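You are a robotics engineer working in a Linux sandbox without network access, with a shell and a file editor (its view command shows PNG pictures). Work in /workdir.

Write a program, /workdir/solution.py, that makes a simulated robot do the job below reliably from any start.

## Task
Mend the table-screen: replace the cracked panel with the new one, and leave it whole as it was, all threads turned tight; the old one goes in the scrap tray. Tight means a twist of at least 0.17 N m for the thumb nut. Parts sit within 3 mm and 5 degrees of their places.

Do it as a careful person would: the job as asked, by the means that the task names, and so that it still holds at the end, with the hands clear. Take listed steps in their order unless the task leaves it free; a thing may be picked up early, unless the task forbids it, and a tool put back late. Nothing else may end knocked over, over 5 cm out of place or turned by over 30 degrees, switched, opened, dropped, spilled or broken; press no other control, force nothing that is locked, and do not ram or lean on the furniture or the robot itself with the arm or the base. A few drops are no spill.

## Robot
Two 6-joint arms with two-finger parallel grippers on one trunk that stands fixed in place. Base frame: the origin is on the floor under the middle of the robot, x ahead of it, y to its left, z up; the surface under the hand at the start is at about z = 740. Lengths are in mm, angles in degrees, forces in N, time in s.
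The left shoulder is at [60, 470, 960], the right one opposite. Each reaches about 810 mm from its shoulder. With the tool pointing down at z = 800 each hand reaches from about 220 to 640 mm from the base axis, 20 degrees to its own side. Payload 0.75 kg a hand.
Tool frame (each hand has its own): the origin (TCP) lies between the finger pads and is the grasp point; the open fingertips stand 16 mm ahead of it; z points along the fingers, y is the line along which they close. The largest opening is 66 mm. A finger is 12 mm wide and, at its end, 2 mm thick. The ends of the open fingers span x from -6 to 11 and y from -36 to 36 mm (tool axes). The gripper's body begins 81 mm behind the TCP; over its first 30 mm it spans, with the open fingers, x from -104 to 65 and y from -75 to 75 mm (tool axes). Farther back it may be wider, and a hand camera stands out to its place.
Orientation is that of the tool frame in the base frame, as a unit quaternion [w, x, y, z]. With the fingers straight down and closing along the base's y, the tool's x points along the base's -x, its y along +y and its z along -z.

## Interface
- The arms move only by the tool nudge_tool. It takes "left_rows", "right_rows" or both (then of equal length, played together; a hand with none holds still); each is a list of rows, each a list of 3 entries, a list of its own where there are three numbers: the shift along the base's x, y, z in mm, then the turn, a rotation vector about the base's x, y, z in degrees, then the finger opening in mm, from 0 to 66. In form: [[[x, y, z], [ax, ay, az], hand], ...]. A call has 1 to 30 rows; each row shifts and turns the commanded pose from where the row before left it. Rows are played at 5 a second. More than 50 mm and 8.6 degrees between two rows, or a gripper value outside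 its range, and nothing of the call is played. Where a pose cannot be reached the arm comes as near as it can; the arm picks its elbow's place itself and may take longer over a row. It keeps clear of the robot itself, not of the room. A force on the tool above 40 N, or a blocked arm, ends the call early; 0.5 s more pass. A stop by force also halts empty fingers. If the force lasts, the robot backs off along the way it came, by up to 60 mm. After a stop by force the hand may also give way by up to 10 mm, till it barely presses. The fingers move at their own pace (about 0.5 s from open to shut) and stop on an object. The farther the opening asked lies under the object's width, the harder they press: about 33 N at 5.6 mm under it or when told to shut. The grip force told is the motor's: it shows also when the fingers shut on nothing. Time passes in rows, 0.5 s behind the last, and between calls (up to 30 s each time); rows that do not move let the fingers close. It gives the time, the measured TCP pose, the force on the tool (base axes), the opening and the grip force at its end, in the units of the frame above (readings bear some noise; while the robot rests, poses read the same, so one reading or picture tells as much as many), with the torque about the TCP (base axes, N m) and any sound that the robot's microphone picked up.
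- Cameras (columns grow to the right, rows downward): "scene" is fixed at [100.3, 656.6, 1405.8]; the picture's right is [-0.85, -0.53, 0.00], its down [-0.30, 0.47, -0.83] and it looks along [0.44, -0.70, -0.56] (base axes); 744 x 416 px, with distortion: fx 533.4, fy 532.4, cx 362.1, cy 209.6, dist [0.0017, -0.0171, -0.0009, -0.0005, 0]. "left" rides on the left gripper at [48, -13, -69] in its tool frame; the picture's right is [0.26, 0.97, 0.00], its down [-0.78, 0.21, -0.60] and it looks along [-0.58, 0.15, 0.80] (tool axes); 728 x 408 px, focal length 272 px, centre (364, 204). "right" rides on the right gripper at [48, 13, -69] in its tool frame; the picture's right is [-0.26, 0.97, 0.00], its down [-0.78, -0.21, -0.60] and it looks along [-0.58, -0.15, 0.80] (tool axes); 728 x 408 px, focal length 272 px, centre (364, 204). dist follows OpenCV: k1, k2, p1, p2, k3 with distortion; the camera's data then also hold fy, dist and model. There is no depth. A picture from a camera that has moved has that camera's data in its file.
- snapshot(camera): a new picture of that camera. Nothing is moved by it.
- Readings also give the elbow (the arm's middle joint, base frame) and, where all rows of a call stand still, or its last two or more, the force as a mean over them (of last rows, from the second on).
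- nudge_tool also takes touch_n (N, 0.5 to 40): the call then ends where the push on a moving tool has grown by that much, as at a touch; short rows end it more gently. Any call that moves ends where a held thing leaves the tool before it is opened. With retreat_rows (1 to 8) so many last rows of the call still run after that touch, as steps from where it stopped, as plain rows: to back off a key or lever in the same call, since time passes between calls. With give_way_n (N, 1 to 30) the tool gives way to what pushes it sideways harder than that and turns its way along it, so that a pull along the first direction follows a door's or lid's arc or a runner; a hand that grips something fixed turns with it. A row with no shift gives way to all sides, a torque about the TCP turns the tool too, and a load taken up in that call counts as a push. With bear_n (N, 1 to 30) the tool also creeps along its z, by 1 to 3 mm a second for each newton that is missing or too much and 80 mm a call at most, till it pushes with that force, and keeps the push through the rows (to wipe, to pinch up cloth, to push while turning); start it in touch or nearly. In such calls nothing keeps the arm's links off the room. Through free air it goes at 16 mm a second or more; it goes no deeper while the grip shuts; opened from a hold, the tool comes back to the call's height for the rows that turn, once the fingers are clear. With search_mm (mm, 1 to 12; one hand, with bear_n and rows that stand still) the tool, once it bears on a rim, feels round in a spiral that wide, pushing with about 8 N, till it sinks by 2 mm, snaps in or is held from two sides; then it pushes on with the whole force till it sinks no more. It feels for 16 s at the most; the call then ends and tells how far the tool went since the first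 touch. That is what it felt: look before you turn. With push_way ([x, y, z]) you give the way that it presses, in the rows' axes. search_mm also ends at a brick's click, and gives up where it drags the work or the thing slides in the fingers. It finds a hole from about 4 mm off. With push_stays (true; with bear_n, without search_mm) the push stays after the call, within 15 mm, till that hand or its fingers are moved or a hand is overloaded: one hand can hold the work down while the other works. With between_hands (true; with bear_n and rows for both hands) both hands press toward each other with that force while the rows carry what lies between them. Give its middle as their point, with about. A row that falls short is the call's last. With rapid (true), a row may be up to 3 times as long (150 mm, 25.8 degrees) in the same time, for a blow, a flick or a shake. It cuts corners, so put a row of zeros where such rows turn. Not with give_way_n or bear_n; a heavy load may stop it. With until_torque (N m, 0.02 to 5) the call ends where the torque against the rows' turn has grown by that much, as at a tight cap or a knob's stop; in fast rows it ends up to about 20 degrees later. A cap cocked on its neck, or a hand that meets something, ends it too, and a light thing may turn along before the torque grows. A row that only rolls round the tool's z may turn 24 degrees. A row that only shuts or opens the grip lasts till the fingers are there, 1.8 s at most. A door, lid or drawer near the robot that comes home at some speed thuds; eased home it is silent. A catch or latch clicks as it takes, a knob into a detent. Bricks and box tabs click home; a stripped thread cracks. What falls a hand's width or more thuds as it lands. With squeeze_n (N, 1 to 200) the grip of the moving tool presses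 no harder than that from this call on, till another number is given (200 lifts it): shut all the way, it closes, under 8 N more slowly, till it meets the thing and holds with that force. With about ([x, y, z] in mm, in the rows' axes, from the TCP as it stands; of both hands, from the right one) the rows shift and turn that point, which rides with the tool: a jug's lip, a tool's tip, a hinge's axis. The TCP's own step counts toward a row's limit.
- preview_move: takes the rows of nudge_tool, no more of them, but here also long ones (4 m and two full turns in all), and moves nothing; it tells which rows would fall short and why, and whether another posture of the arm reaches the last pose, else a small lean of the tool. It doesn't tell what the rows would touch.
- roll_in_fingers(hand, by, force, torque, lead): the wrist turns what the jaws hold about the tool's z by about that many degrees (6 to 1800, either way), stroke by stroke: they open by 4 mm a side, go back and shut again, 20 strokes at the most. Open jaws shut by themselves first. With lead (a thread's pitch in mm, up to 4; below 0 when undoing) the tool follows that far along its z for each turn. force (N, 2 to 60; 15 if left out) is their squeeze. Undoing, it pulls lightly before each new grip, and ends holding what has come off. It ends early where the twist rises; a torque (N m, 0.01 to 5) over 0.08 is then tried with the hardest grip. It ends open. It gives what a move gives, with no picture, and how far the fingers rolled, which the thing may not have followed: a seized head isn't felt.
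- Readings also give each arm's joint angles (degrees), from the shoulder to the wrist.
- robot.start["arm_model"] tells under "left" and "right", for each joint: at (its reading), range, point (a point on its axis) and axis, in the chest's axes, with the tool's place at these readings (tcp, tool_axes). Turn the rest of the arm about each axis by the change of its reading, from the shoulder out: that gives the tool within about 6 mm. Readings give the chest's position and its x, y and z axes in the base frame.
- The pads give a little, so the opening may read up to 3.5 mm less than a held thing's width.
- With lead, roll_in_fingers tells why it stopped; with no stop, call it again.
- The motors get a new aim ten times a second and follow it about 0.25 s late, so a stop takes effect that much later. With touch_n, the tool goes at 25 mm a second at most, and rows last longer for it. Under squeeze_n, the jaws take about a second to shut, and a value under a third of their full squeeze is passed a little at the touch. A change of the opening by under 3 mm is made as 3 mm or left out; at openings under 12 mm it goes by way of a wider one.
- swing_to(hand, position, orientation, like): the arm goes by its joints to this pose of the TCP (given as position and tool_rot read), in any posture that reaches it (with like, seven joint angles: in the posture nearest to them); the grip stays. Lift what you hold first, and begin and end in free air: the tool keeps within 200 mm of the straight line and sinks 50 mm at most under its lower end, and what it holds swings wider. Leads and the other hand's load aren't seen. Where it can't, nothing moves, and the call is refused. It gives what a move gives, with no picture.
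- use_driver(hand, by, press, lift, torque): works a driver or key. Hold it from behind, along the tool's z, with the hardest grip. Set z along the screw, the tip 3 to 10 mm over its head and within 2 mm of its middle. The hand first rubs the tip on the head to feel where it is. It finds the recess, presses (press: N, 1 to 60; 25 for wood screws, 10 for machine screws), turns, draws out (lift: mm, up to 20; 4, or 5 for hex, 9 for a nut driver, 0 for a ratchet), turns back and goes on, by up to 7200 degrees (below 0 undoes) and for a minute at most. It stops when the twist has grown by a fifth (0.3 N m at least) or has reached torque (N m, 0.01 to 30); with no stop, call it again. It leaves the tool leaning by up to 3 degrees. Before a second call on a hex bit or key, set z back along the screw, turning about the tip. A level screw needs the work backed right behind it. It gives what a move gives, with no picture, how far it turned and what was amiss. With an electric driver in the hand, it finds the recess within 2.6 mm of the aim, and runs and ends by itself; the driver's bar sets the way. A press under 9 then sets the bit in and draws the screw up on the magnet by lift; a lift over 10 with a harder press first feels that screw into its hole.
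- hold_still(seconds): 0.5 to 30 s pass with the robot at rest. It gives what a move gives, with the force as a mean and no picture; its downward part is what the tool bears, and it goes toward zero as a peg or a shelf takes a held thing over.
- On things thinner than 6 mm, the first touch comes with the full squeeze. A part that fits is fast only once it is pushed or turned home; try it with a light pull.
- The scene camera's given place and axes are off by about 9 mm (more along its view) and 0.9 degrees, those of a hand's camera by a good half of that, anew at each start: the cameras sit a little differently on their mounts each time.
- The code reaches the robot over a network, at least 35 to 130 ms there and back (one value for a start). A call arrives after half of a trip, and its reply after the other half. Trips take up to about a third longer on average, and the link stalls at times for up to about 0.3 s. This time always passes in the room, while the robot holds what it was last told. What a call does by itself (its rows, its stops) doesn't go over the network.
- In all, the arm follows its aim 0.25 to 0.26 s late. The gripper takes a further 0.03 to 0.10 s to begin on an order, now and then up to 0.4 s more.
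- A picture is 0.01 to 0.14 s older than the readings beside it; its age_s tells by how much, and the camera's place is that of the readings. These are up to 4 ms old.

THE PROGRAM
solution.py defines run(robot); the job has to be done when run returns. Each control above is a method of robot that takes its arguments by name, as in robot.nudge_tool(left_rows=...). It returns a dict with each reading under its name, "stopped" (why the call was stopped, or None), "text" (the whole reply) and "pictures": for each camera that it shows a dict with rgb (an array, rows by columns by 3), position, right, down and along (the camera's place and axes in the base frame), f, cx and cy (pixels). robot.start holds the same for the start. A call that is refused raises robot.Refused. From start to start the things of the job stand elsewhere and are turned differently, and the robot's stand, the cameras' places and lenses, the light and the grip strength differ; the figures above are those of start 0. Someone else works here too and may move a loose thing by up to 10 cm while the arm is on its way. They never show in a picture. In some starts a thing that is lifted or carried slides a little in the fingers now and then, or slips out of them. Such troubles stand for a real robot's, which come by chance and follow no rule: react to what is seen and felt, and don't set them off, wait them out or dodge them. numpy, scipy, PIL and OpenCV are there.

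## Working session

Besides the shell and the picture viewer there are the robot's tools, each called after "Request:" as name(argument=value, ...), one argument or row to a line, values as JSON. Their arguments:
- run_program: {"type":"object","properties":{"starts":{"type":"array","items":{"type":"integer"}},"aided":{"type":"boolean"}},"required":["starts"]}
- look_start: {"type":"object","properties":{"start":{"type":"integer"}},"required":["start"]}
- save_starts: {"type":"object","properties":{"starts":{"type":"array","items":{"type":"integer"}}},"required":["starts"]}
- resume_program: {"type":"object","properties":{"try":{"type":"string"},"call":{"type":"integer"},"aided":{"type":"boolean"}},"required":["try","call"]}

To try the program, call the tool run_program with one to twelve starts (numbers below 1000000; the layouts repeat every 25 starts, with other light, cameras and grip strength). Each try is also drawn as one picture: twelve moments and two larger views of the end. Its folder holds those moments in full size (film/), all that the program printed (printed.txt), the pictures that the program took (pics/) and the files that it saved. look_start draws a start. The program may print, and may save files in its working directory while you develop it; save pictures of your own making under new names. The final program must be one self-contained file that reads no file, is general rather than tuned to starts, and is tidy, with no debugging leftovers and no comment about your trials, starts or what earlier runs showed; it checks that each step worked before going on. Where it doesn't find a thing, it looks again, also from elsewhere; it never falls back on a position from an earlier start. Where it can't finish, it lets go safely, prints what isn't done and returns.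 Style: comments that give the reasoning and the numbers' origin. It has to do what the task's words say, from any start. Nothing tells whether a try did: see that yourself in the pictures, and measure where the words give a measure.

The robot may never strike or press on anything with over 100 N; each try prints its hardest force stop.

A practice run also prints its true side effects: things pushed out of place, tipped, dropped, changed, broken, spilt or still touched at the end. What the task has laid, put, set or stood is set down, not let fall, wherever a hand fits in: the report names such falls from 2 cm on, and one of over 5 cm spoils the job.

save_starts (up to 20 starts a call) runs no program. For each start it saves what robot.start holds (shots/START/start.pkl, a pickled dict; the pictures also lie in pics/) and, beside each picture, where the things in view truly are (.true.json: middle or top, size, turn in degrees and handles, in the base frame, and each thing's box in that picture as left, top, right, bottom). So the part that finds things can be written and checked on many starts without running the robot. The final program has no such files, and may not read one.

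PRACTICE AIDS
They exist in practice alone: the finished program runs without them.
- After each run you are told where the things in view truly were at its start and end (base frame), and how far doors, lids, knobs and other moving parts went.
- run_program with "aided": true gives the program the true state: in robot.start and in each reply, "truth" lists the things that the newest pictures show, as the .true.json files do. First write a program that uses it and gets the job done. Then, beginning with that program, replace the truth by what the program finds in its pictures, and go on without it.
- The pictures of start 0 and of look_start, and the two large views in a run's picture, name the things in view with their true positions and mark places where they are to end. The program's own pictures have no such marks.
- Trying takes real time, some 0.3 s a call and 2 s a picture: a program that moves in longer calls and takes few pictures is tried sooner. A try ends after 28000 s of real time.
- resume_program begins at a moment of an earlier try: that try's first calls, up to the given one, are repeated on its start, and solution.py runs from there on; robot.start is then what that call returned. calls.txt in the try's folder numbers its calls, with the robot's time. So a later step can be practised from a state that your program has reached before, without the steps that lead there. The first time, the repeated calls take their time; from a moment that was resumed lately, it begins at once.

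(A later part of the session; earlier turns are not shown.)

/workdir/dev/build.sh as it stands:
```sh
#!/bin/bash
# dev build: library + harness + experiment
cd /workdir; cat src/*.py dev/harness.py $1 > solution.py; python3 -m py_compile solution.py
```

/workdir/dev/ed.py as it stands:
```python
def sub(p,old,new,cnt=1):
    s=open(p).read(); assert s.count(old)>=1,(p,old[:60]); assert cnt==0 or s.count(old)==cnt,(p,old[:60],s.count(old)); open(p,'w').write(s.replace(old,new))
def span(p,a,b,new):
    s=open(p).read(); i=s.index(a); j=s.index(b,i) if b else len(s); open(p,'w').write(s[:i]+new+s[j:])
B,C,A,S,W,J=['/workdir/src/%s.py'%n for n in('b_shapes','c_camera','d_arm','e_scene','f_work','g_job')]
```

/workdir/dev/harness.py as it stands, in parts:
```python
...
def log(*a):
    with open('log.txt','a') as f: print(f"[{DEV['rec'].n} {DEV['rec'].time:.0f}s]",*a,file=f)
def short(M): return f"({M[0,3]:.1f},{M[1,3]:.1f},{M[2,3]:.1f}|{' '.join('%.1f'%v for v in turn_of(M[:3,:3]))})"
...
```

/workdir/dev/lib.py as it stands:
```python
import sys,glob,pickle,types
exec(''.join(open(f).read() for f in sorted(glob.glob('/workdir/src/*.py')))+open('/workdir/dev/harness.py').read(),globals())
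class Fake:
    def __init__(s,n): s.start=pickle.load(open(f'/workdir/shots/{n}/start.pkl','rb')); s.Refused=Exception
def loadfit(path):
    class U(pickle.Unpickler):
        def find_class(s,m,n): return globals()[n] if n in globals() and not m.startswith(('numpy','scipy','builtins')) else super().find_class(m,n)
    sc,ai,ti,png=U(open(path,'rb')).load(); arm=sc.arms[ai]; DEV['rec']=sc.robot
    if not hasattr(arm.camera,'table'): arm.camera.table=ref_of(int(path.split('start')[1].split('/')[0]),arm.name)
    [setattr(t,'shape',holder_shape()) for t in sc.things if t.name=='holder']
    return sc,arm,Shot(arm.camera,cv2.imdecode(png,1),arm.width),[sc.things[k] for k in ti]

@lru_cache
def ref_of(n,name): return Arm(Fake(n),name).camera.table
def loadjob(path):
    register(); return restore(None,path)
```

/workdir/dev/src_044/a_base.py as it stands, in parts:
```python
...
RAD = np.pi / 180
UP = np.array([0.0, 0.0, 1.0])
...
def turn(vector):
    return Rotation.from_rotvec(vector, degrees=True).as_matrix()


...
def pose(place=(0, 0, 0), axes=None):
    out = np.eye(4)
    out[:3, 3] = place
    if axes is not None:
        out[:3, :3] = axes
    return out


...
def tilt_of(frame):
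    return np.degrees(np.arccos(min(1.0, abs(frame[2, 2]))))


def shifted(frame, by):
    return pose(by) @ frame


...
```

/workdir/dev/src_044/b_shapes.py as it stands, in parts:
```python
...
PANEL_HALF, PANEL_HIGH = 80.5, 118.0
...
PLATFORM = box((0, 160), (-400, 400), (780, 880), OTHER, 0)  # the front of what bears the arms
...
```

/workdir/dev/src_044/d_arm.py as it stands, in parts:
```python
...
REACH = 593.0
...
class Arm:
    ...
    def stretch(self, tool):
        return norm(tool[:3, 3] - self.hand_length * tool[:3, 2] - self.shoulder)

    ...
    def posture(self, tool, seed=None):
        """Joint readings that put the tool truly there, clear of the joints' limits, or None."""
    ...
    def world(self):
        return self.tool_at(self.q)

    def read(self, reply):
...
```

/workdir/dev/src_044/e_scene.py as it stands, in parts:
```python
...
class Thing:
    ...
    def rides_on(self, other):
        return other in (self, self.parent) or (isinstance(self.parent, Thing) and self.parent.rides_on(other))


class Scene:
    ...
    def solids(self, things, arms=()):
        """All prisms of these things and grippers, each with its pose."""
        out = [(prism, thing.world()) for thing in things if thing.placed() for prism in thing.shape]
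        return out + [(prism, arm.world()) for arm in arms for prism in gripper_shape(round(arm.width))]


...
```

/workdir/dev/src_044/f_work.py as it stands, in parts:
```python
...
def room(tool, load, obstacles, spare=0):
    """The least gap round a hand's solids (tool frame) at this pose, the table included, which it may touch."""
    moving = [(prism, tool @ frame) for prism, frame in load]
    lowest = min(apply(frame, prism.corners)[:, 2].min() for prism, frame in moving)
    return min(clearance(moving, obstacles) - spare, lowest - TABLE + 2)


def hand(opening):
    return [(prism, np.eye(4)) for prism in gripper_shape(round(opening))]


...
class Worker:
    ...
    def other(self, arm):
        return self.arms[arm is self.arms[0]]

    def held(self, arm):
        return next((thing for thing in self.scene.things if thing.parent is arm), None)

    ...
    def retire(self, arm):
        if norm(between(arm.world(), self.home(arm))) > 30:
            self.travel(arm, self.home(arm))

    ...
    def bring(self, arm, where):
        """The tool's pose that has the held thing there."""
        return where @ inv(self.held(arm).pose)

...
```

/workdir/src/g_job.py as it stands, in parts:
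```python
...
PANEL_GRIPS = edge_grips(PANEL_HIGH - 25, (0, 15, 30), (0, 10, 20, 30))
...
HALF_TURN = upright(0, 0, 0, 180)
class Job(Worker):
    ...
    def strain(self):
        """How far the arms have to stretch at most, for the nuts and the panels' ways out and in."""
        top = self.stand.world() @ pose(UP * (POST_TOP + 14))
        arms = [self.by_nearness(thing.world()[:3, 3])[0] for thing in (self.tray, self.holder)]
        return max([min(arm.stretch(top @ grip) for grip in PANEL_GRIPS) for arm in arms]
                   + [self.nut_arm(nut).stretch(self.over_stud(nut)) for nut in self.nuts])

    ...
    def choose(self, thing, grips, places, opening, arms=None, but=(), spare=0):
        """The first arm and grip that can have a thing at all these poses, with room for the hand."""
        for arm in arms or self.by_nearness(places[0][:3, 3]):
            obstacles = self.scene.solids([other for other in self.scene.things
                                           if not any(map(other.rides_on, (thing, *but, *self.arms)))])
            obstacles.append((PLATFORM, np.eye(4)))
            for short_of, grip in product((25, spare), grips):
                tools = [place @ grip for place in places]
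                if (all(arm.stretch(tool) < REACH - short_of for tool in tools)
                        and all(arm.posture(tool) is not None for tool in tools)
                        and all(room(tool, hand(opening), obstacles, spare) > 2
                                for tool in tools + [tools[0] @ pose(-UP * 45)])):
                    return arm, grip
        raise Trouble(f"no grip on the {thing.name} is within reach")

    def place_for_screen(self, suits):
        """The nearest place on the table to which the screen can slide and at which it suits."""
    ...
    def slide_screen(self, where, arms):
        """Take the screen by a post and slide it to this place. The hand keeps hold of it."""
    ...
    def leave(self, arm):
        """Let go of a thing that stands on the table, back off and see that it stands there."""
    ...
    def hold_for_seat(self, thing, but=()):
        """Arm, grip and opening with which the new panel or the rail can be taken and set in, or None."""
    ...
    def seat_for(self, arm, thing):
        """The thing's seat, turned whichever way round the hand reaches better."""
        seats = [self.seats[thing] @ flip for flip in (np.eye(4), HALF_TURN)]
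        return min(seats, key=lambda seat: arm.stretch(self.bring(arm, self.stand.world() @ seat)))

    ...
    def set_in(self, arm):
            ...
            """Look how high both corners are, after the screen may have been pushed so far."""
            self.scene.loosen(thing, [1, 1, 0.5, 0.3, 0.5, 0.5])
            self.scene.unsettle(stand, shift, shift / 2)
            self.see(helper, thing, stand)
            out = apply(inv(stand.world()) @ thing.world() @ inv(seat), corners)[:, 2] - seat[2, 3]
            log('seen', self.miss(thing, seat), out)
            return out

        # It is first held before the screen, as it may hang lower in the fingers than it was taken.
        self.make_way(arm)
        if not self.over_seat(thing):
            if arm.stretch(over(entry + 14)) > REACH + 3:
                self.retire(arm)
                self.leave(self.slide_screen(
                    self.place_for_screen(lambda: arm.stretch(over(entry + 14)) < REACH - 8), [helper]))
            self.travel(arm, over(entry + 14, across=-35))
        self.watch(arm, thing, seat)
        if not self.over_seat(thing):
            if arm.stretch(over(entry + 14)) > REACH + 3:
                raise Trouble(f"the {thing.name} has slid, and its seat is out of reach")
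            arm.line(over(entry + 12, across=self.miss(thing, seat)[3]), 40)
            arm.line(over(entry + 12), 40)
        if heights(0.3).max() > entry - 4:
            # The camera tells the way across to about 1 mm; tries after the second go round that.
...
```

```bash
cd /workdir; cat > /tmp/t.py <<'E'
exec(open('/workdir/dev/lib.py').read())
import re
for d in sorted(glob.glob('/workdir/runs/04[24]_start*')+glob.glob('/workdir/runs/03[3-9]_start*')):
    try: L=open(d+'/log.txt').read()
    except: continue
    for m in re.finditer(r'\[(\d+) \d+s\] STEP set_in',L):
        try: job=loadjob(f'{d}/ck_{m[1]}.pkl')
        except Exception as e: continue
        arm=next((a for a in job.arms if job.held(a) is job.new),None)
        if arm is None: continue
        thing=job.new; helper=job.other(arm); stand=job.stand; seat=job.seat_for(arm,thing)
        corners = np.array([[0, side * PANEL_HALF, seat[2, 3]] for side in (helper.side, arm.side)])
        def over(height, tilt=0, out=0, across=0, swing=0):
            axes = turn([arm.side * tilt, 0, swing / (2 * PANEL_HALF * RAD)])
            corner = pose(corners[0] + [across, helper.side * out, height], axes)
            return job.bring(arm, stand.world() @ corner @ pose(-corners[0]) @ seat)
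        print(d[14:],arm.name,short(stand.world())[:14],'strain %.0f  up %.0f  tilt %.0f  low %.0f lean %.0f'%(job.strain(),arm.stretch(over(134)),arm.stretch(over(125,4,-4)),arm.stretch(over(0)),tilt_of(thing.pose)))
        break
E
OMP_NUM_THREADS=1 python3 /tmp/t.py
```

```text
033_start3 left (435.0,-34.6,7 strain 589  up 566  tilt 578  low 530 lean 30
033_start5 left (434.9,21.0,74 strain 574  up 550  tilt 561  low 514 lean 30
034_start12 left (425.2,-36.6,7 strain 579  up 564  tilt 577  low 531 lean 30
034_start15 left (447.8,-8.4,73 strain 576  up 564  tilt 576  low 528 lean 30
034_start18 left (398.8,55.8,73 strain 580  up 557  tilt 568  low 514 lean 10
034_start3 left (436.9,-32.3,7 strain 589  up 565  tilt 578  low 530 lean 30
035_start12 left (425.2,-36.6,7 strain 579  up 564  tilt 577  low 531 lean 30
036_start10 left (444.7,-5.9,74 strain 571  up 559  tilt 571  low 523 lean 30
036_start4 left (377.0,104.4,7 strain 579  up 538  tilt 548  low 493 lean 0
036_start6 left (430.6,-31.5,7 strain 580  up 566  tilt 578  low 532 lean 30
036_start7 left (384.5,98.9,74 strain 587  up 546  tilt 556  low 501 lean 0
036_start9 left (426.7,25.2,73 strain 577  up 565  tilt 577  low 526 lean 20
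037_start11 left (308.9,146.0,7 strain 581  up 471  tilt 482  low 418 lean 0
037_start13 left (438.6,-34.1,7 strain 590  up 566  tilt 579  low 531 lean 30
037_start14 left (417.1,47.6,74 strain 586  up 545  tilt 557  low 505 lean 20
037_start17 left (409.8,46.2,73 strain 579  up 543  tilt 554  low 502 lean 20
037_start6 left (433.1,-35.0,7 strain 584  up 561  tilt 574  low 527 lean 30
037_start8 left (382.1,106.9,7 strain 582  up 538  tilt 548  low 493 lean 0
042_start20 left (437.5,1.6,740 strain 568  up 561  tilt 573  low 525 lean 30
042_start21 left (379.9,102.8,7 strain 582  up 541  tilt 551  low 496 lean 0
044_start16 left (442.7,-13.4,7 strain 576  up 563  tilt 575  low 527 lean 30
044_start19 left (380.4,103.2,7 strain 585  up 541  tilt 552  low 496 lean 0
044_start2 left (383.7,102.0,7 strain 585  up 543  tilt 554  low 499 lean 0
044_start21 left (372.6,99.2,73 strain 583  up 538  tilt 549  low 493 lean 0
044_start23 left (438.3,-33.6,7 strain 588  up 583  tilt 596  low 550 lean 30
044_start24 left (445.6,-5.4,74 strain 572  up 560  tilt 572  low 526 lean 30
044_start3 left (435.7,-32.3,7 strain 589  up 586  tilt 597  low 551 lean 30
044_start4 left (368.3,110.8,7 strain 582  up 529  tilt 540  low 483 lean 0
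044_start6 left (434.2,-32.6,7 strain 585  up 562  tilt 574  low 527 lean 30
```

```bash
cd /workdir; cat > /tmp/p.py <<'E'
exec(open('/workdir/dev/ed.py').read())
sub(J,'''            for short_of, grip in product((25, spare), grips):
                tools = [place @ grip for place in places]
                if (all(arm.stretch(tool) < REACH - short_of for tool in tools)
''','''            # Grips with under 25 mm of reach to spare come last, the easiest first.
            for grip in sorted(grips, key=lambda grip: max(REACH - 25, *(arm.stretch(place @ grip) for place in places))):
                tools = [place @ grip for place in places]
                if (all(arm.stretch(tool) < REACH - spare for tool in tools)
''')
sub(J,'''        # It is first held before the screen, as it may hang lower in the fingers than it was taken.
''','''        def stretch():
            return max(arm.stretch(over(entry + 14)), arm.stretch(over(entry + 5, tilt, inside)))

        # It is first held before the screen, as it may hang lower in the fingers than it was taken.
''')
sub(J,'''            if arm.stretch(over(entry + 14)) > REACH + 3:
                self.retire(arm)
                self.leave(self.slide_screen(
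                    self.place_for_screen(lambda: arm.stretch(over(entry + 14)) < REACH - 8), [helper]))
''','''            if stretch() > REACH:
                self.retire(arm)
                self.leave(self.slide_screen(self.place_for_screen(lambda: stretch() < REACH - 8), [helper]))
''')
sub(J,'''            if arm.stretch(over(entry + 14)) > REACH + 3:
                raise''','''            if stretch() > REACH + 3:
                raise''')
E
python3 /tmp/p.py; cat > /tmp/t2.py <<'E'
exec(open('/workdir/dev/lib.py').read())
import re
for d in sorted(glob.glob('/workdir/runs/044_start*')):
    L=open(d+'/log.txt').read()
    for m in re.finditer(r'\[(\d+) \d+s\] STEP fetch (new|rail)',L):
        job=loadjob(f'{d}/ck_{m[1]}.pkl'); t=job.new if m[2]=='new' else job.rail
        h=job.hold_for_seat(t)
        print(d[14:],m[2],h and (h[0].name,short(h[1]),h[2],round(tilt_of(h[1]))))
E
OMP_NUM_THREADS=1 python3 /tmp/t2.py
```

```text
044_start16 new ('left', '(0.0,25.8,104.7|110.4 -110.4 29.6)', 30, 30)
044_start16 rail ('right', '(0.0,8.6,16.9|116.4 -116.4 20.5)', 44, 20)
044_start19 new ('left', '(0.0,3.5,108.5|127.3 -127.3 -0.0)', 30, 0)
044_start19 rail ('left', '(0.0,3.5,19.0|127.3 -127.3 -0.0)', 44, 0)
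044_start19 rail ('left', '(0.0,-3.5,19.0|127.3 127.3 0.0)', 44, 0)
044_start2 new ('left', '(0.0,3.5,108.5|127.3 -127.3 -0.0)', 30, 0)
044_start2 rail ('left', '(0.0,3.5,19.0|127.3 -127.3 -0.0)', 44, 0)
044_start21 new ('left', '(0.0,3.5,108.5|127.3 -127.3 -0.0)', 30, 0)
044_start21 rail ('left', '(0.0,3.5,19.0|127.3 -127.3 -0.0)', 44, 0)
044_start23 new ('left', '(0.0,25.8,104.7|110.4 -110.4 29.6)', 30, 30)
044_start23 rail ('right', '(0.0,-8.6,16.9|-116.4 -116.4 -20.5)', 44, 20)
044_start24 new ('left', '(0.0,25.8,104.7|110.4 -110.4 29.6)', 30, 30)
044_start24 rail ('left', '(0.0,10.8,15.2|110.4 -110.4 29.6)', 44, 30)
044_start3 new ('left', '(0.0,25.8,104.7|110.4 -110.4 29.6)', 30, 30)
044_start3 rail ('right', '(0.0,-8.6,16.9|-116.4 -116.4 -20.5)', 44, 20)
044_start4 new ('left', '(0.0,3.5,108.5|127.3 -127.3 -0.0)', 30, 0)
044_start4 rail ('left', '(0.0,3.5,19.0|127.3 -127.3 -0.0)', 44, 0)
044_start4 rail ('left', '(0.0,6.1,18.2|122.0 -122.0 10.7)', 44, 10)
044_start4 rail ('left', '(0.0,6.1,18.2|122.0 -122.0 10.7)', 44, 10)
044_start4 rail ('left', '(0.0,-3.5,19.0|127.3 127.3 0.0)', 36, 0)
044_start4 rail ('left', '(0.0,-3.5,19.0|127.3 127.3 0.0)', 36, 0)
044_start4 rail ('left', '(0.0,-3.5,19.0|127.3 127.3 0.0)', 36, 0)
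044_start4 rail ('left', '(0.0,-3.5,19.0|127.3 127.3 0.0)', 36, 0)
044_start6 new ('left', '(0.0,40.8,104.7|110.4 -110.4 29.6)', 30, 30)
044_start6 rail ('left', '(0.0,10.8,15.2|110.4 -110.4 29.6)', 44, 30)
```

```bash
cd /workdir; cat > /tmp/t2.py <<'E'
exec(open('/workdir/dev/lib.py').read())
job=loadjob('/workdir/runs/044_start3/ck_233.pkl'); thing=job.new; arm=job.arms[0]
where, seat = thing.world(), job.stand.world() @ job.seats[thing]
print(short(where),short(seat))
obstacles = job.scene.solids([o for o in job.scene.things if not o.rides_on(thing)])+[(PLATFORM,np.eye(4))]
for flip in (np.eye(4),HALF_TURN):
    places = [where, shifted(where, UP * 60), seat @ flip, shifted(seat, UP * (120 + 14)) @ flip]
    for g in PANEL_GRIPS:
        st=[round(arm.stretch(p@g)) for p in places]
        if max(st)<600: print(short(g),st,[arm.posture(p@g) is not None for p in places],[round(room(p@g,hand(30),obstacles)) for p in places])
    print()
E
OMP_NUM_THREADS=1 python3 /tmp/t2.py
```

```text
(341.1,154.5,748.0|-0.0 0.0 103.2) (435.8,-32.4,759.1|0.1 0.1 -1.6)
(0.0,10.8,104.7|110.4 -110.4 29.6) [388, 403, 552, 586] [True, True, True, True] [14, 40, 6, 40]
(0.0,25.8,104.7|110.4 -110.4 29.6) [385, 399, 541, 576] [True, True, True, True] [5, 40, 9, 40]
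(0.0,38.6,106.4|116.4 -116.4 20.5) [392, 409, 557, 594] [True, True, True, True] [12, 40, 8, 40]
(0.0,40.8,104.7|110.4 -110.4 29.6) [382, 397, 531, 566] [True, True, True, True] [-6, 40, 4, 40]

(0.0,-10.8,104.7|-110.4 -110.4 -29.6) [490, 501, 552, 586] [True, True, True, True] [32, 40, 6, 40]
(0.0,-25.8,104.7|-110.4 -110.4 -29.6) [499, 511, 541, 576] [True, True, True, True] [34, 40, 9, 40]
(0.0,-38.6,106.4|-116.4 -116.4 -20.5) [490, 503, 557, 594] [True, True, True, True] [39, 40, 8, 40]
(0.0,-40.8,104.7|-110.4 -110.4 -29.6) [509, 521, 531, 566] [True, True, True, True] [33, 40, 4, 40]
```

```bash
cd /workdir; for s in 1 4 20 22; do grep -h 'DROPS' runs/044_start$s/log.txt; grep -m1 -o 'new([0-9.]*,[0-9.]*' runs/044_start$s/log.txt; done
```

```text
[0 0s] DROPS {'nutR-': None}
new(454.4,309.9
[0 0s] DROPS {'rail+': None}
new(405.8,270.6
[0 0s] DROPS {'nutL-': None}
new(426.0,176.7
[0 0s] DROPS {'nutL-': None}
new(368.9,265.0
```

```bash
cd /workdir; echo "{'by_new': {(429, 172): 'nutL-', (372, 261): 'nutL-', (454, 308): 'nutR-', (405, 278): 'rail+'}}" > dev/drops.txt; dev/build.sh dev/e7.py; python3 -m pyflakes solution.py 2>/dev/null | head
```

```text
(no output)
```

Request:
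run_program(
  starts=[101,104,120,122,110,112,115,103,105,107,109,111],
  aided=true,
)

```text
start 101: the program ran to its end; ended at 1540 s after 583 calls; force stops 1, the hardest at 40 N; side effects: screen stand was pushed out of place; screen stand is still touched; picture: runs/045_start101/film.png
truly, at the start (base frame, mm): new panel middle [454.0, 308.0, 807.0], turned 10.0 degrees; crest rail middle [490.0, 95.0, 894.0], turned -90.0 degrees; thumb nut middle [490.0, 183.0, 899.0], turned -90.0 degrees; thumb nut middle [490.0, 7.0, 899.0], turned -90.0 degrees; cracked panel middle [490.0, 95.0, 819.0], turned -90.0 degrees; scrap tray top [421.0, -149.0, 744.0], turned -90.0 degrees; scrap tray middle [421.0, -149.0, 755.0], turned -90.0 degrees; table screen stand middle [490.0, 95.0, 822.0], turned -90.0 degrees; slotted holder middle [454.0, 308.0, 755.0], turned 10.0 degrees; table screen leaflet middle [693.0, 169.0, 873.0], turned -98.0 degrees
truly, at the end (base frame, mm): new panel middle [387.0, 94.0, 819.0], turned -92.0 degrees; crest rail middle [387.0, 94.0, 894.0], turned -92.0 degrees; thumb nut middle [583.0, 170.0, 747.0], turned -72.0 degrees; thumb nut middle [383.0, 6.0, 902.0], turned -149.0 degrees; cracked panel middle [419.0, -127.0, 747.0], turned 0.0 degrees; table screen stand middle [387.0, 93.0, 822.0], turned -92.0 degrees; scrap tray middle [421.0, -149.0, 755.0], turned -90.0 degrees; slotted holder middle [465.0, 331.0, 755.0], turned -5.0 degrees; table screen leaflet middle [693.0, 169.0, 873.0], turned -98.0 degrees; red t-shirt middle [433.0, 600.0, 770.0], its own corners (two of the hem, then the upper outer ends) [[356.0, 621.0, 742.0], [422.0, 571.0, 745.0], [421.0, 514.0, 741.0], [378.0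, 689.0, 741.0]], the middle of its top edge [531.0, 575.0, 749.0], 18% lying open
Trouble: the left arm was stopped in row 7 (left hand): the force on the tool passed its limit at 40 N (the readings are from after the stop); the commanded pose is now the measured one
Trouble: test drop
Trouble: the screen isn't seen where it should be
Trouble: the screen isn't seen where it should be
Trouble: the screen isn't seen where it should be
Trouble: the screen isn't seen where it should be
Trouble: the screen isn't seen where it should be
stopped

start 104: the program ran to its end; ended at 872 s after 341 calls; force stops 0; side effects: screen stand was pushed out of place; picture: runs/045_start104/film.png
truly, at the start (base frame, mm): new panel middle [405.0, 278.0, 807.0], turned -1.0 degrees; crest rail middle [490.0, 95.0, 894.0], turned -90.0 degrees; thumb nut middle [490.0, 183.0, 899.0], turned -90.0 degrees; thumb nut middle [490.0, 7.0, 899.0], turned -90.0 degrees; cracked panel middle [490.0, 95.0, 819.0], turned -90.0 degrees; scrap tray top [421.0, -129.0, 744.0], turned -89.0 degrees; scrap tray middle [421.0, -129.0, 755.0], turned -89.0 degrees; table screen stand middle [490.0, 95.0, 822.0], turned -90.0 degrees; slotted holder middle [405.0, 278.0, 755.0], turned -1.0 degrees
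truly, at the end (base frame, mm): new panel middle [377.0, 103.0, 819.0], turned -88.0 degrees; crest rail middle [521.0, 91.0, 754.0], turned -99.0 degrees; thumb nut middle [376.0, 378.0, 747.0], turned 21.0 degrees; cracked panel middle [417.0, -106.0, 747.0], turned 1.0 degrees; scrap tray top [421.0, -129.0, 744.0], turned -89.0 degrees; table screen stand middle [377.0, 104.0, 822.0], turned -88.0 degrees; slotted holder middle [405.0, 278.0, 755.0], turned -1.0 degrees; table screen leaflet middle [682.0, 194.0, 873.0], turned -97.0 degrees; scrap tray middle [421.0, -129.0, 755.0], turned -89.0 degrees
Trouble: test drop
Trouble: no grip on the rail is within reach
Trouble: no grip on the rail is within reach
Trouble: no grip on the rail is within reach
Trouble: no grip on the rail is within reach
Trouble: no grip on the rail is within reach
Trouble: no grip on the rail is within reach
stopped

start 120: the program ran to its end; ended at 1047 s after 427 calls; force stops 0; side effects: screen nut1 is still touched; picture: runs/045_start120/film.png
truly, at the start (base frame, mm): new panel middle [429.0, 172.0, 807.0], turned 15.0 degrees; crest rail middle [440.0, -5.0, 894.0], turned -90.0 degrees; thumb nut middle [440.0, 83.0, 899.0], turned -90.0 degrees; thumb nut middle [440.0, -93.0, 899.0], turned -90.0 degrees; cracked panel middle [440.0, -5.0, 819.0], turned -90.0 degrees; scrap tray top [437.0, -230.0, 744.0], turned -88.0 degrees; slotted holder middle [429.0, 172.0, 755.0], turned 15.0 degrees; table screen stand middle [440.0, -5.0, 822.0], turned -90.0 degrees; table screen leaflet middle [634.0, 106.0, 873.0], turned -93.0 degrees; scrap tray middle [437.0, -230.0, 755.0], turned -88.0 degrees; red t-shirt middle [383.0, 500.0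, 770.0], its own corners (two of the hem, then the upper outer ends) [[306.0, 521.0, 742.0], [372.0, 471.0, 745.0], [371.0, 414.0, 741.0], [328.0, 589.0, 741.0]], the middle of its top edge [482.0, 475.0, 749.0], 18% lying open
truly, at the end (base frame, mm): new panel middle [450.0, -7.0, 819.0], turned -85.0 degrees; crest rail middle [466.0, -4.0, 891.0], turned -74.0 degrees; thumb nut middle [441.0, 82.0, 902.0], turned 95.0 degrees; thumb nut middle [461.0, -93.0, 927.0], turned -54.0 degrees; cracked panel middle [439.0, -207.0, 747.0], turned 2.0 degrees; scrap tray top [437.0, -230.0, 744.0], turned -88.0 degrees; table screen stand middle [449.0, -6.0, 822.0], turned -85.0 degrees; scrap tray middle [437.0, -230.0, 755.0], turned -88.0 degrees; table screen leaflet middle [634.0, 106.0, 873.0], turned -93.0 degrees; slotted holder middle [429.0, 172.0, 755.0], turned 15.0 degrees; red t-shirt middle [383.0, 500.0, 770.0], its own corners (two of the hem, then the upper outer ends) [[306.0, 521.0, 742.0], [372.0, 471.0, 745.0], [371.0, 414.0, 741.0], [328.0, 589.0, 741.0]], the middle of its top edge [482.0, 475.0, 749.0], 18% lying open
Trouble: test drop
Trouble: the right thumb nut or the screen isn't seen where it should be
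Trouble: the right thumb nut or the screen isn't seen where it should be
Trouble: the right thumb nut or the screen isn't seen where it should be
Trouble: the right thumb nut or the screen isn't seen where it should be
Trouble: the right thumb nut or the screen isn't seen where it should be
Trouble: the right thumb nut or the screen isn't seen where it should be
stopped

start 122: the program ran to its end; ended at 1361 s after 598 calls; force stops 0; side effects: none; picture: runs/045_start122/film.png
truly, at the start (base frame, mm): new panel middle [372.0, 261.0, 807.0], turned -18.0 degrees; crest rail middle [440.0, 45.0, 894.0], turned -90.0 degrees; thumb nut middle [440.0, 133.0, 899.0], turned -90.0 degrees; thumb nut middle [440.0, -43.0, 899.0], turned -90.0 degrees; cracked panel middle [440.0, 45.0, 819.0], turned -90.0 degrees; scrap tray top [402.0, -182.0, 744.0], turned -92.0 degrees; slotted holder middle [372.0, 261.0, 755.0], turned -18.0 degrees; table screen stand middle [440.0, 45.0, 822.0], turned -90.0 degrees; scrap tray middle [402.0, -182.0, 755.0], turned -92.0 degrees; table screen leaflet middle [644.0, 154.0, 873.0], turned -96.0 degrees
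truly, at the end (base frame, mm): new panel middle [433.0, 25.0, 819.0], turned -93.0 degrees; crest rail middle [433.0, 25.0, 894.0], turned -93.0 degrees; thumb nut middle [437.0, 114.0, 899.0], turned -9.0 degrees; cracked panel middle [404.0, -159.0, 747.0], turned -2.0 degrees; scrap tray top [402.0, -181.0, 744.0], turned -92.0 degrees; slotted holder middle [372.0, 261.0, 755.0], turned -18.0 degrees; scrap tray middle [402.0, -181.0, 755.0], turned -92.0 degrees; red t-shirt middle [383.0, 550.0, 770.0], its own corners (two of the hem, then the upper outer ends) [[306.0, 571.0, 742.0], [372.0, 521.0, 745.0], [371.0, 464.0, 741.0], [328.0, 639.0, 741.0]], the middle of its top edge [481.0, 525.0, 749.0], 18% lying open
Trouble: test drop
The screen is mended.

start 110: the program ran to its end; ended at 1179 s after 569 calls; force stops 0; side effects: none; picture: runs/045_start110/film.png
truly, at the start (base frame, mm): new panel middle [409.0, 220.0, 807.0], turned -13.0 degrees; crest rail middle [440.0, -5.0, 894.0], turned -90.0 degrees; thumb nut middle [440.0, 83.0, 899.0], turned -90.0 degrees; thumb nut middle [440.0, -93.0, 899.0], turned -90.0 degrees; cracked panel middle [440.0, -5.0, 819.0], turned -90.0 degrees; scrap tray top [386.0, -234.0, 744.0], turned -96.0 degrees; scrap tray middle [386.0, -234.0, 755.0], turned -96.0 degrees; table screen stand middle [440.0, -5.0, 822.0], turned -90.0 degrees; slotted holder middle [409.0, 220.0, 755.0], turned -13.0 degrees; table screen leaflet middle [610.0, 94.0, 873.0], turned -87.0 degrees
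truly, at the end (base frame, mm): new panel middle [449.0, 0.0, 819.0], turned -90.0 degrees; crest rail middle [449.0, -1.0, 894.0], turned -90.0 degrees; thumb nut middle [448.0, 88.0, 899.0], turned 124.0 degrees; thumb nut middle [449.0, -88.0, 899.0], turned 166.0 degrees; cracked panel middle [388.0, -212.0, 747.0], turned -6.0 degrees; scrap tray top [386.0, -234.0, 744.0], turned -96.0 degrees; scrap tray middle [386.0, -234.0, 755.0], turned -96.0 degrees; slotted holder middle [409.0, 220.0, 755.0], turned -13.0 degrees
The screen is mended.

start 112: the program ran to its end; ended at 1286 s after 619 calls; force stops 0; side effects: none; picture: runs/045_start112/film.png
truly, at the start (base frame, mm): new panel middle [343.0, 140.0, 807.0], turned -7.0 degrees; crest rail middle [440.0, -55.0, 894.0], turned -90.0 degrees; thumb nut middle [440.0, 33.0, 899.0], turned -90.0 degrees; thumb nut middle [440.0, -143.0, 899.0], turned -90.0 degrees; cracked panel middle [440.0, -55.0, 819.0], turned -90.0 degrees; scrap tray top [398.0, -291.0, 744.0], turned -91.0 degrees; slotted holder middle [343.0, 140.0, 755.0], turned -7.0 degrees; table screen stand middle [440.0, -55.0, 822.0], turned -90.0 degrees; scrap tray middle [398.0, -291.0, 755.0], turned -91.0 degrees; table screen leaflet middle [617.0, 27.0, 873.0], turned -89.0 degrees; red t-shirt middle [383.0, 450.0, 770.0], its own corners (two of the hem, then the upper outer ends) [[306.0, 471.0, 742.0], [372.0, 421.0, 745.0], [371.0, 364.0, 741.0], [328.0, 539.0, 741.0]], the middle of its top edge [482.0, 425.0, 749.0], 18% lying open
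truly, at the end (base frame, mm): new panel middle [433.0, -51.0, 819.0], turned -89.0 degrees; crest rail middle [434.0, -52.0, 894.0], turned 91.0 degrees; thumb nut middle [432.0, 36.0, 899.0], turned -92.0 degrees; thumb nut middle [435.0, -140.0, 899.0], turned 153.0 degrees; cracked panel middle [399.0, -268.0, 747.0], turned -1.0 degrees; scrap tray top [398.0, -291.0, 744.0], turned -91.0 degrees; red t-shirt middle [383.0, 450.0, 770.0], its own corners (two of the hem, then the upper outer ends) [[306.0, 471.0, 742.0], [372.0, 421.0, 745.0], [371.0, 364.0, 741.0], [328.0, 539.0, 741.0]], the middle of its top edge [482.0, 425.0, 749.0], 18% lying open; scrap tray middle [398.0, -291.0, 755.0], turned -91.0 degrees; slotted holder middle [343.0, 140.0, 755.0], turned -7.0 degrees
The screen is mended.

start 115: the program ran to its end; ended at 1267 s after 602 calls; force stops 0; side effects: none; picture: runs/045_start115/film.png
truly, at the start (base frame, mm): new panel middle [364.0, 183.0, 807.0], turned 7.0 degrees; crest rail middle [440.0, -5.0, 894.0], turned -90.0 degrees; thumb nut middle [440.0, 83.0, 899.0], turned -90.0 degrees; thumb nut middle [440.0, -93.0, 899.0], turned -90.0 degrees; cracked panel middle [440.0, -5.0, 819.0], turned -90.0 degrees; scrap tray top [369.0, -227.0, 744.0], turned -92.0 degrees; scrap tray middle [369.0, -227.0, 755.0], turned -92.0 degrees; table screen stand middle [440.0, -5.0, 822.0], turned -90.0 degrees; slotted holder middle [364.0, 183.0, 755.0], turned 7.0 degrees; table screen leaflet middle [633.0, 71.0, 873.0], turned -95.0 degrees
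truly, at the end (base frame, mm): new panel middle [444.0, -7.0, 819.0], turned -91.0 degrees; crest rail middle [444.0, -6.0, 894.0], turned -92.0 degrees; thumb nut middle [446.0, 81.0, 899.0], turned 119.0 degrees; thumb nut middle [441.0, -95.0, 899.0], turned 124.0 degrees; cracked panel middle [370.0, -205.0, 747.0], turned -2.0 degrees; scrap tray top [369.0, -227.0, 744.0], turned -92.0 degrees; scrap tray middle [369.0, -227.0, 755.0], turned -92.0 degrees; slotted holder middle [364.0, 183.0, 755.0], turned 7.0 degrees
The screen is mended.

start 103: the program ran to its end; ended at 1433 s after 645 calls; force stops 0; side effects: none; picture: runs/045_start103/film.png
truly, at the start (base frame, mm): new panel middle [341.0, 151.0, 807.0], turned 12.0 degrees; crest rail middle [440.0, -55.0, 894.0], turned -90.0 degrees; thumb nut middle [440.0, 33.0, 899.0], turned -90.0 degrees; thumb nut middle [440.0, -143.0, 899.0], turned -90.0 degrees; cracked panel middle [440.0, -55.0, 819.0], turned -90.0 degrees; scrap tray top [369.0, -302.0, 744.0], turned -91.0 degrees; slotted holder middle [341.0, 151.0, 755.0], turned 12.0 degrees; table screen stand middle [440.0, -55.0, 822.0], turned -90.0 degrees; table screen leaflet middle [614.0, 15.0, 873.0], turned -90.0 degrees; scrap tray middle [369.0, -302.0, 755.0], turned -91.0 degrees; red t-shirt middle [383.0, 450.0, 770.0], its own corners (two of the hem, then the upper outer ends) [[306.0, 471.0, 742.0], [372.0, 421.0, 745.0], [371.0, 364.0, 741.0], [328.0, 539.0, 741.0]], the middle of its top edge [482.0, 425.0, 749.0], 18% lying open
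truly, at the end (base frame, mm): new panel middle [438.0, -56.0, 819.0], turned -89.0 degrees; crest rail middle [438.0, -56.0, 894.0], turned 91.0 degrees; thumb nut middle [436.0, 32.0, 899.0], turned 140.0 degrees; thumb nut middle [439.0, -144.0, 899.0], turned -10.0 degrees; cracked panel middle [357.0, -324.0, 747.0], turned -1.0 degrees; scrap tray top [369.0, -302.0, 744.0], turned -91.0 degrees; scrap tray middle [369.0, -302.0, 755.0], turned -91.0 degrees; red t-shirt middle [383.0, 450.0, 770.0], its own corners (two of the hem, then the upper outer ends) [[306.0, 471.0, 742.0], [372.0, 421.0, 745.0], [371.0, 364.0, 741.0], [328.0, 539.0, 741.0]], the middle of its top edge [482.0, 425.0, 749.0], 18% lying open; slotted holder middle [340.0, 153.0, 755.0], turned 12.0 degrees
Trouble: the right arm was stopped in row 6 (right hand): the held thing left the tool; the commanded pose is now the measured one
Trouble: the rail isn't seen where it should be
Trouble: the left arm was stopped in row 8 (left hand): the held thing left the tool; the commanded pose is now the measured one
The screen is mended.

start 105: the program ran to its end; ended at 566 s after 172 calls; force stops 0; side effects: none; picture: runs/045_start105/film.png
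truly, at the start (base frame, mm): new panel middle [380.0, 229.0, 807.0], turned -7.0 degrees; crest rail middle [440.0, 45.0, 894.0], turned -90.0 degrees; thumb nut middle [440.0, 133.0, 899.0], turned -90.0 degrees; thumb nut middle [440.0, -43.0, 899.0], turned -90.0 degrees; cracked panel middle [440.0, 45.0, 819.0], turned -90.0 degrees; scrap tray top [401.0, -197.0, 744.0], turned -92.0 degrees; scrap tray middle [401.0, -197.0, 755.0], turned -92.0 degrees; table screen stand middle [440.0, 45.0, 822.0], turned -90.0 degrees; slotted holder middle [380.0, 229.0, 755.0], turned -7.0 degrees; table screen leaflet middle [606.0, 168.0, 873.0], turned -90.0 degrees
truly, at the end (base frame, mm): new panel middle [380.0, 229.0, 807.0], turned -7.0 degrees; crest rail middle [428.0, 34.0, 894.0], turned -90.0 degrees; thumb nut middle [429.0, 122.0, 899.0], turned -90.0 degrees; thumb nut middle [428.0, -54.0, 899.0], turned -90.0 degrees; cracked panel middle [428.0, 34.0, 819.0], turned -90.0 degrees; scrap tray top [401.0, -197.0, 744.0], turned -92.0 degrees; table screen stand middle [428.0, 34.0, 822.0], turned -90.0 degrees; table screen leaflet middle [606.0, 168.0, 873.0], turned -90.0 degrees; slotted holder middle [380.0, 229.0, 755.0], turned -7.0 degrees; scrap tray middle [401.0, -197.0, 755.0], turned -92.0 degrees
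Trouble: the screen isn't seen where it should be
Trouble: the screen isn't seen where it should be
Trouble: the screen isn't seen where it should be
Trouble: the screen isn't seen where it should be
Trouble: the screen isn't seen where it should be
stopped

start 107: the program ran to its end; ended at 1305 s after 636 calls; force stops 0; side effects: none; picture: runs/045_start107/film.png
truly, at the start (base frame, mm): new panel middle [376.0, 268.0, 807.0], turned -4.0 degrees; crest rail middle [440.0, 95.0, 894.0], turned -90.0 degrees; thumb nut middle [440.0, 183.0, 899.0], turned -90.0 degrees; thumb nut middle [440.0, 7.0, 899.0], turned -90.0 degrees; cracked panel middle [440.0, 95.0, 819.0], turned -90.0 degrees; scrap tray top [375.0, -139.0, 744.0], turned -86.0 degrees; scrap tray middle [375.0, -139.0, 755.0], turned -86.0 degrees; slotted holder middle [376.0, 268.0, 755.0], turned -4.0 degrees; table screen stand middle [440.0, 95.0, 822.0], turned -90.0 degrees; table screen leaflet middle [656.0, 174.0, 873.0], turned -103.0 degrees; red t-shirt middle [383.0, 600.0, 770.0], its own corners (two of the hem, then the upper outer ends) [[306.0, 621.0, 742.0], [372.0, 571.0, 745.0], [371.0, 514.0, 741.0], [328.0, 689.0, 741.0]], the middle of its top edge [482.0, 575.0, 749.0], 18% lying open
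truly, at the end (base frame, mm): new panel middle [438.0, 95.0, 819.0], turned -90.0 degrees; crest rail middle [437.0, 94.0, 894.0], turned -90.0 degrees; thumb nut middle [438.0, 182.0, 899.0], turned 61.0 degrees; thumb nut middle [438.0, 6.0, 899.0], turned 42.0 degrees; cracked panel middle [370.0, -116.0, 747.0], turned 4.0 degrees; scrap tray top [375.0, -139.0, 744.0], turned -86.0 degrees; slotted holder middle [376.0, 268.0, 755.0], turned -4.0 degrees; scrap tray middle [375.0, -139.0, 755.0], turned -86.0 degrees; red t-shirt middle [383.0, 600.0, 770.0], its own corners (two of the hem, then the upper outer ends) [[306.0, 621.0, 742.0], [372.0, 571.0, 745.0], [371.0, 514.0, 741.0], [328.0, 689.0, 741.0]], the middle of its top edge [482.0, 575.0, 749.0], 18% lying open; table screen stand middle [438.0, 94.0, 822.0], turned -90.0 degrees
The screen is mended.

start 109: the program ran to its end; ended at 1424 s after 645 calls; force stops 0; side effects: none; picture: runs/045_start109/film.png
truly, at the start (base frame, mm): new panel middle [383.0, 214.0, 807.0], turned -10.0 degrees; crest rail middle [440.0, 45.0, 894.0], turned -90.0 degrees; thumb nut middle [440.0, 133.0, 899.0], turned -90.0 degrees; thumb nut middle [440.0, -43.0, 899.0], turned -90.0 degrees; cracked panel middle [440.0, 45.0, 819.0], turned -90.0 degrees; scrap tray top [373.0, -176.0, 744.0], turned -87.0 degrees; slotted holder middle [383.0, 214.0, 755.0], turned -10.0 degrees; scrap tray middle [373.0, -176.0, 755.0], turned -87.0 degrees; table screen stand middle [440.0, 45.0, 822.0], turned -90.0 degrees; table screen leaflet middle [628.0, 184.0, 873.0], turned -98.0 degrees; red t-shirt middle [383.0, 550.0, 770.0], its own corners (two of the hem, then the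 upper outer ends) [[306.0, 571.0, 742.0], [372.0, 521.0, 745.0], [371.0, 464.0, 741.0], [328.0, 639.0, 741.0]], the middle of its top edge [481.0, 525.0, 749.0], 18% lying open
truly, at the end (base frame, mm): new panel middle [441.0, 43.0, 819.0], turned -90.0 degrees; crest rail middle [441.0, 45.0, 894.0], turned -90.0 degrees; thumb nut middle [441.0, 132.0, 899.0], turned 167.0 degrees; thumb nut middle [441.0, -44.0, 899.0], turned 55.0 degrees; cracked panel middle [376.0, -203.0, 747.0], turned -178.0 degrees; scrap tray top [373.0, -181.0, 744.0], turned -88.0 degrees; slotted holder middle [384.0, 215.0, 755.0], turned -10.0 degrees; scrap tray middle [373.0, -181.0, 755.0], turned -88.0 degrees; red t-shirt middle [383.0, 550.0, 770.0], its own corners (two of the hem, then the upper outer ends) [[306.0, 571.0, 742.0], [372.0, 521.0, 745.0], [371.0, 464.0, 741.0], [328.0, 639.0, 741.0]], the middle of its top edge [481.0, 525.0, 749.0], 18% lying open
The screen is mended.

start 111: the program ran to its end; ended at 1220 s after 513 calls; force stops 0; side effects: screen stand was pushed out of place; picture: runs/045_start111/film.png
truly, at the start (base frame, mm): new panel middle [393.0, 316.0, 807.0], turned 5.0 degrees; crest rail middle [440.0, 145.0, 894.0], turned -90.0 degrees; thumb nut middle [440.0, 233.0, 899.0], turned -90.0 degrees; thumb nut middle [440.0, 57.0, 899.0], turned -90.0 degrees; cracked panel middle [440.0, 145.0, 819.0], turned -90.0 degrees; scrap tray top [391.0, -90.0, 744.0], turned -96.0 degrees; scrap tray middle [391.0, -90.0, 755.0], turned -96.0 degrees; table screen stand middle [440.0, 145.0, 822.0], turned -90.0 degrees; slotted holder middle [393.0, 316.0, 755.0], turned 5.0 degrees; table screen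 leaflet middle [612.0, 237.0, 873.0], turned -87.0 degrees
truly, at the end (base frame, mm): new panel middle [335.0, 117.0, 819.0], turned -87.0 degrees; crest rail middle [334.0, 117.0, 894.0], turned 93.0 degrees; thumb nut middle [329.0, 205.0, 899.0], turned 33.0 degrees; thumb nut middle [340.0, 30.0, 902.0], turned -87.0 degrees; cracked panel middle [397.0, -69.0, 747.0], turned 174.0 degrees; scrap tray top [391.0, -91.0, 744.0], turned -96.0 degrees; table screen stand middle [334.0, 117.0, 822.0], turned -87.0 degrees; slotted holder middle [393.0, 316.0, 755.0], turned 5.0 degrees; scrap tray middle [391.0, -91.0, 755.0], turned -96.0 degrees; table screen leaflet middle [612.0, 237.0, 873.0], turned -87.0 degrees
Trouble: the left arm was stopped in row 21 (left hand): the held thing left the tool; the commanded pose is now the measured one
Trouble: there is no place where the arms reach all of the screen
Trouble: there is no place where the arms reach all of the screen
Trouble: there is no place where the arms reach all of the screen
Trouble: there is no place where the arms reach all of the screen
stopped
```

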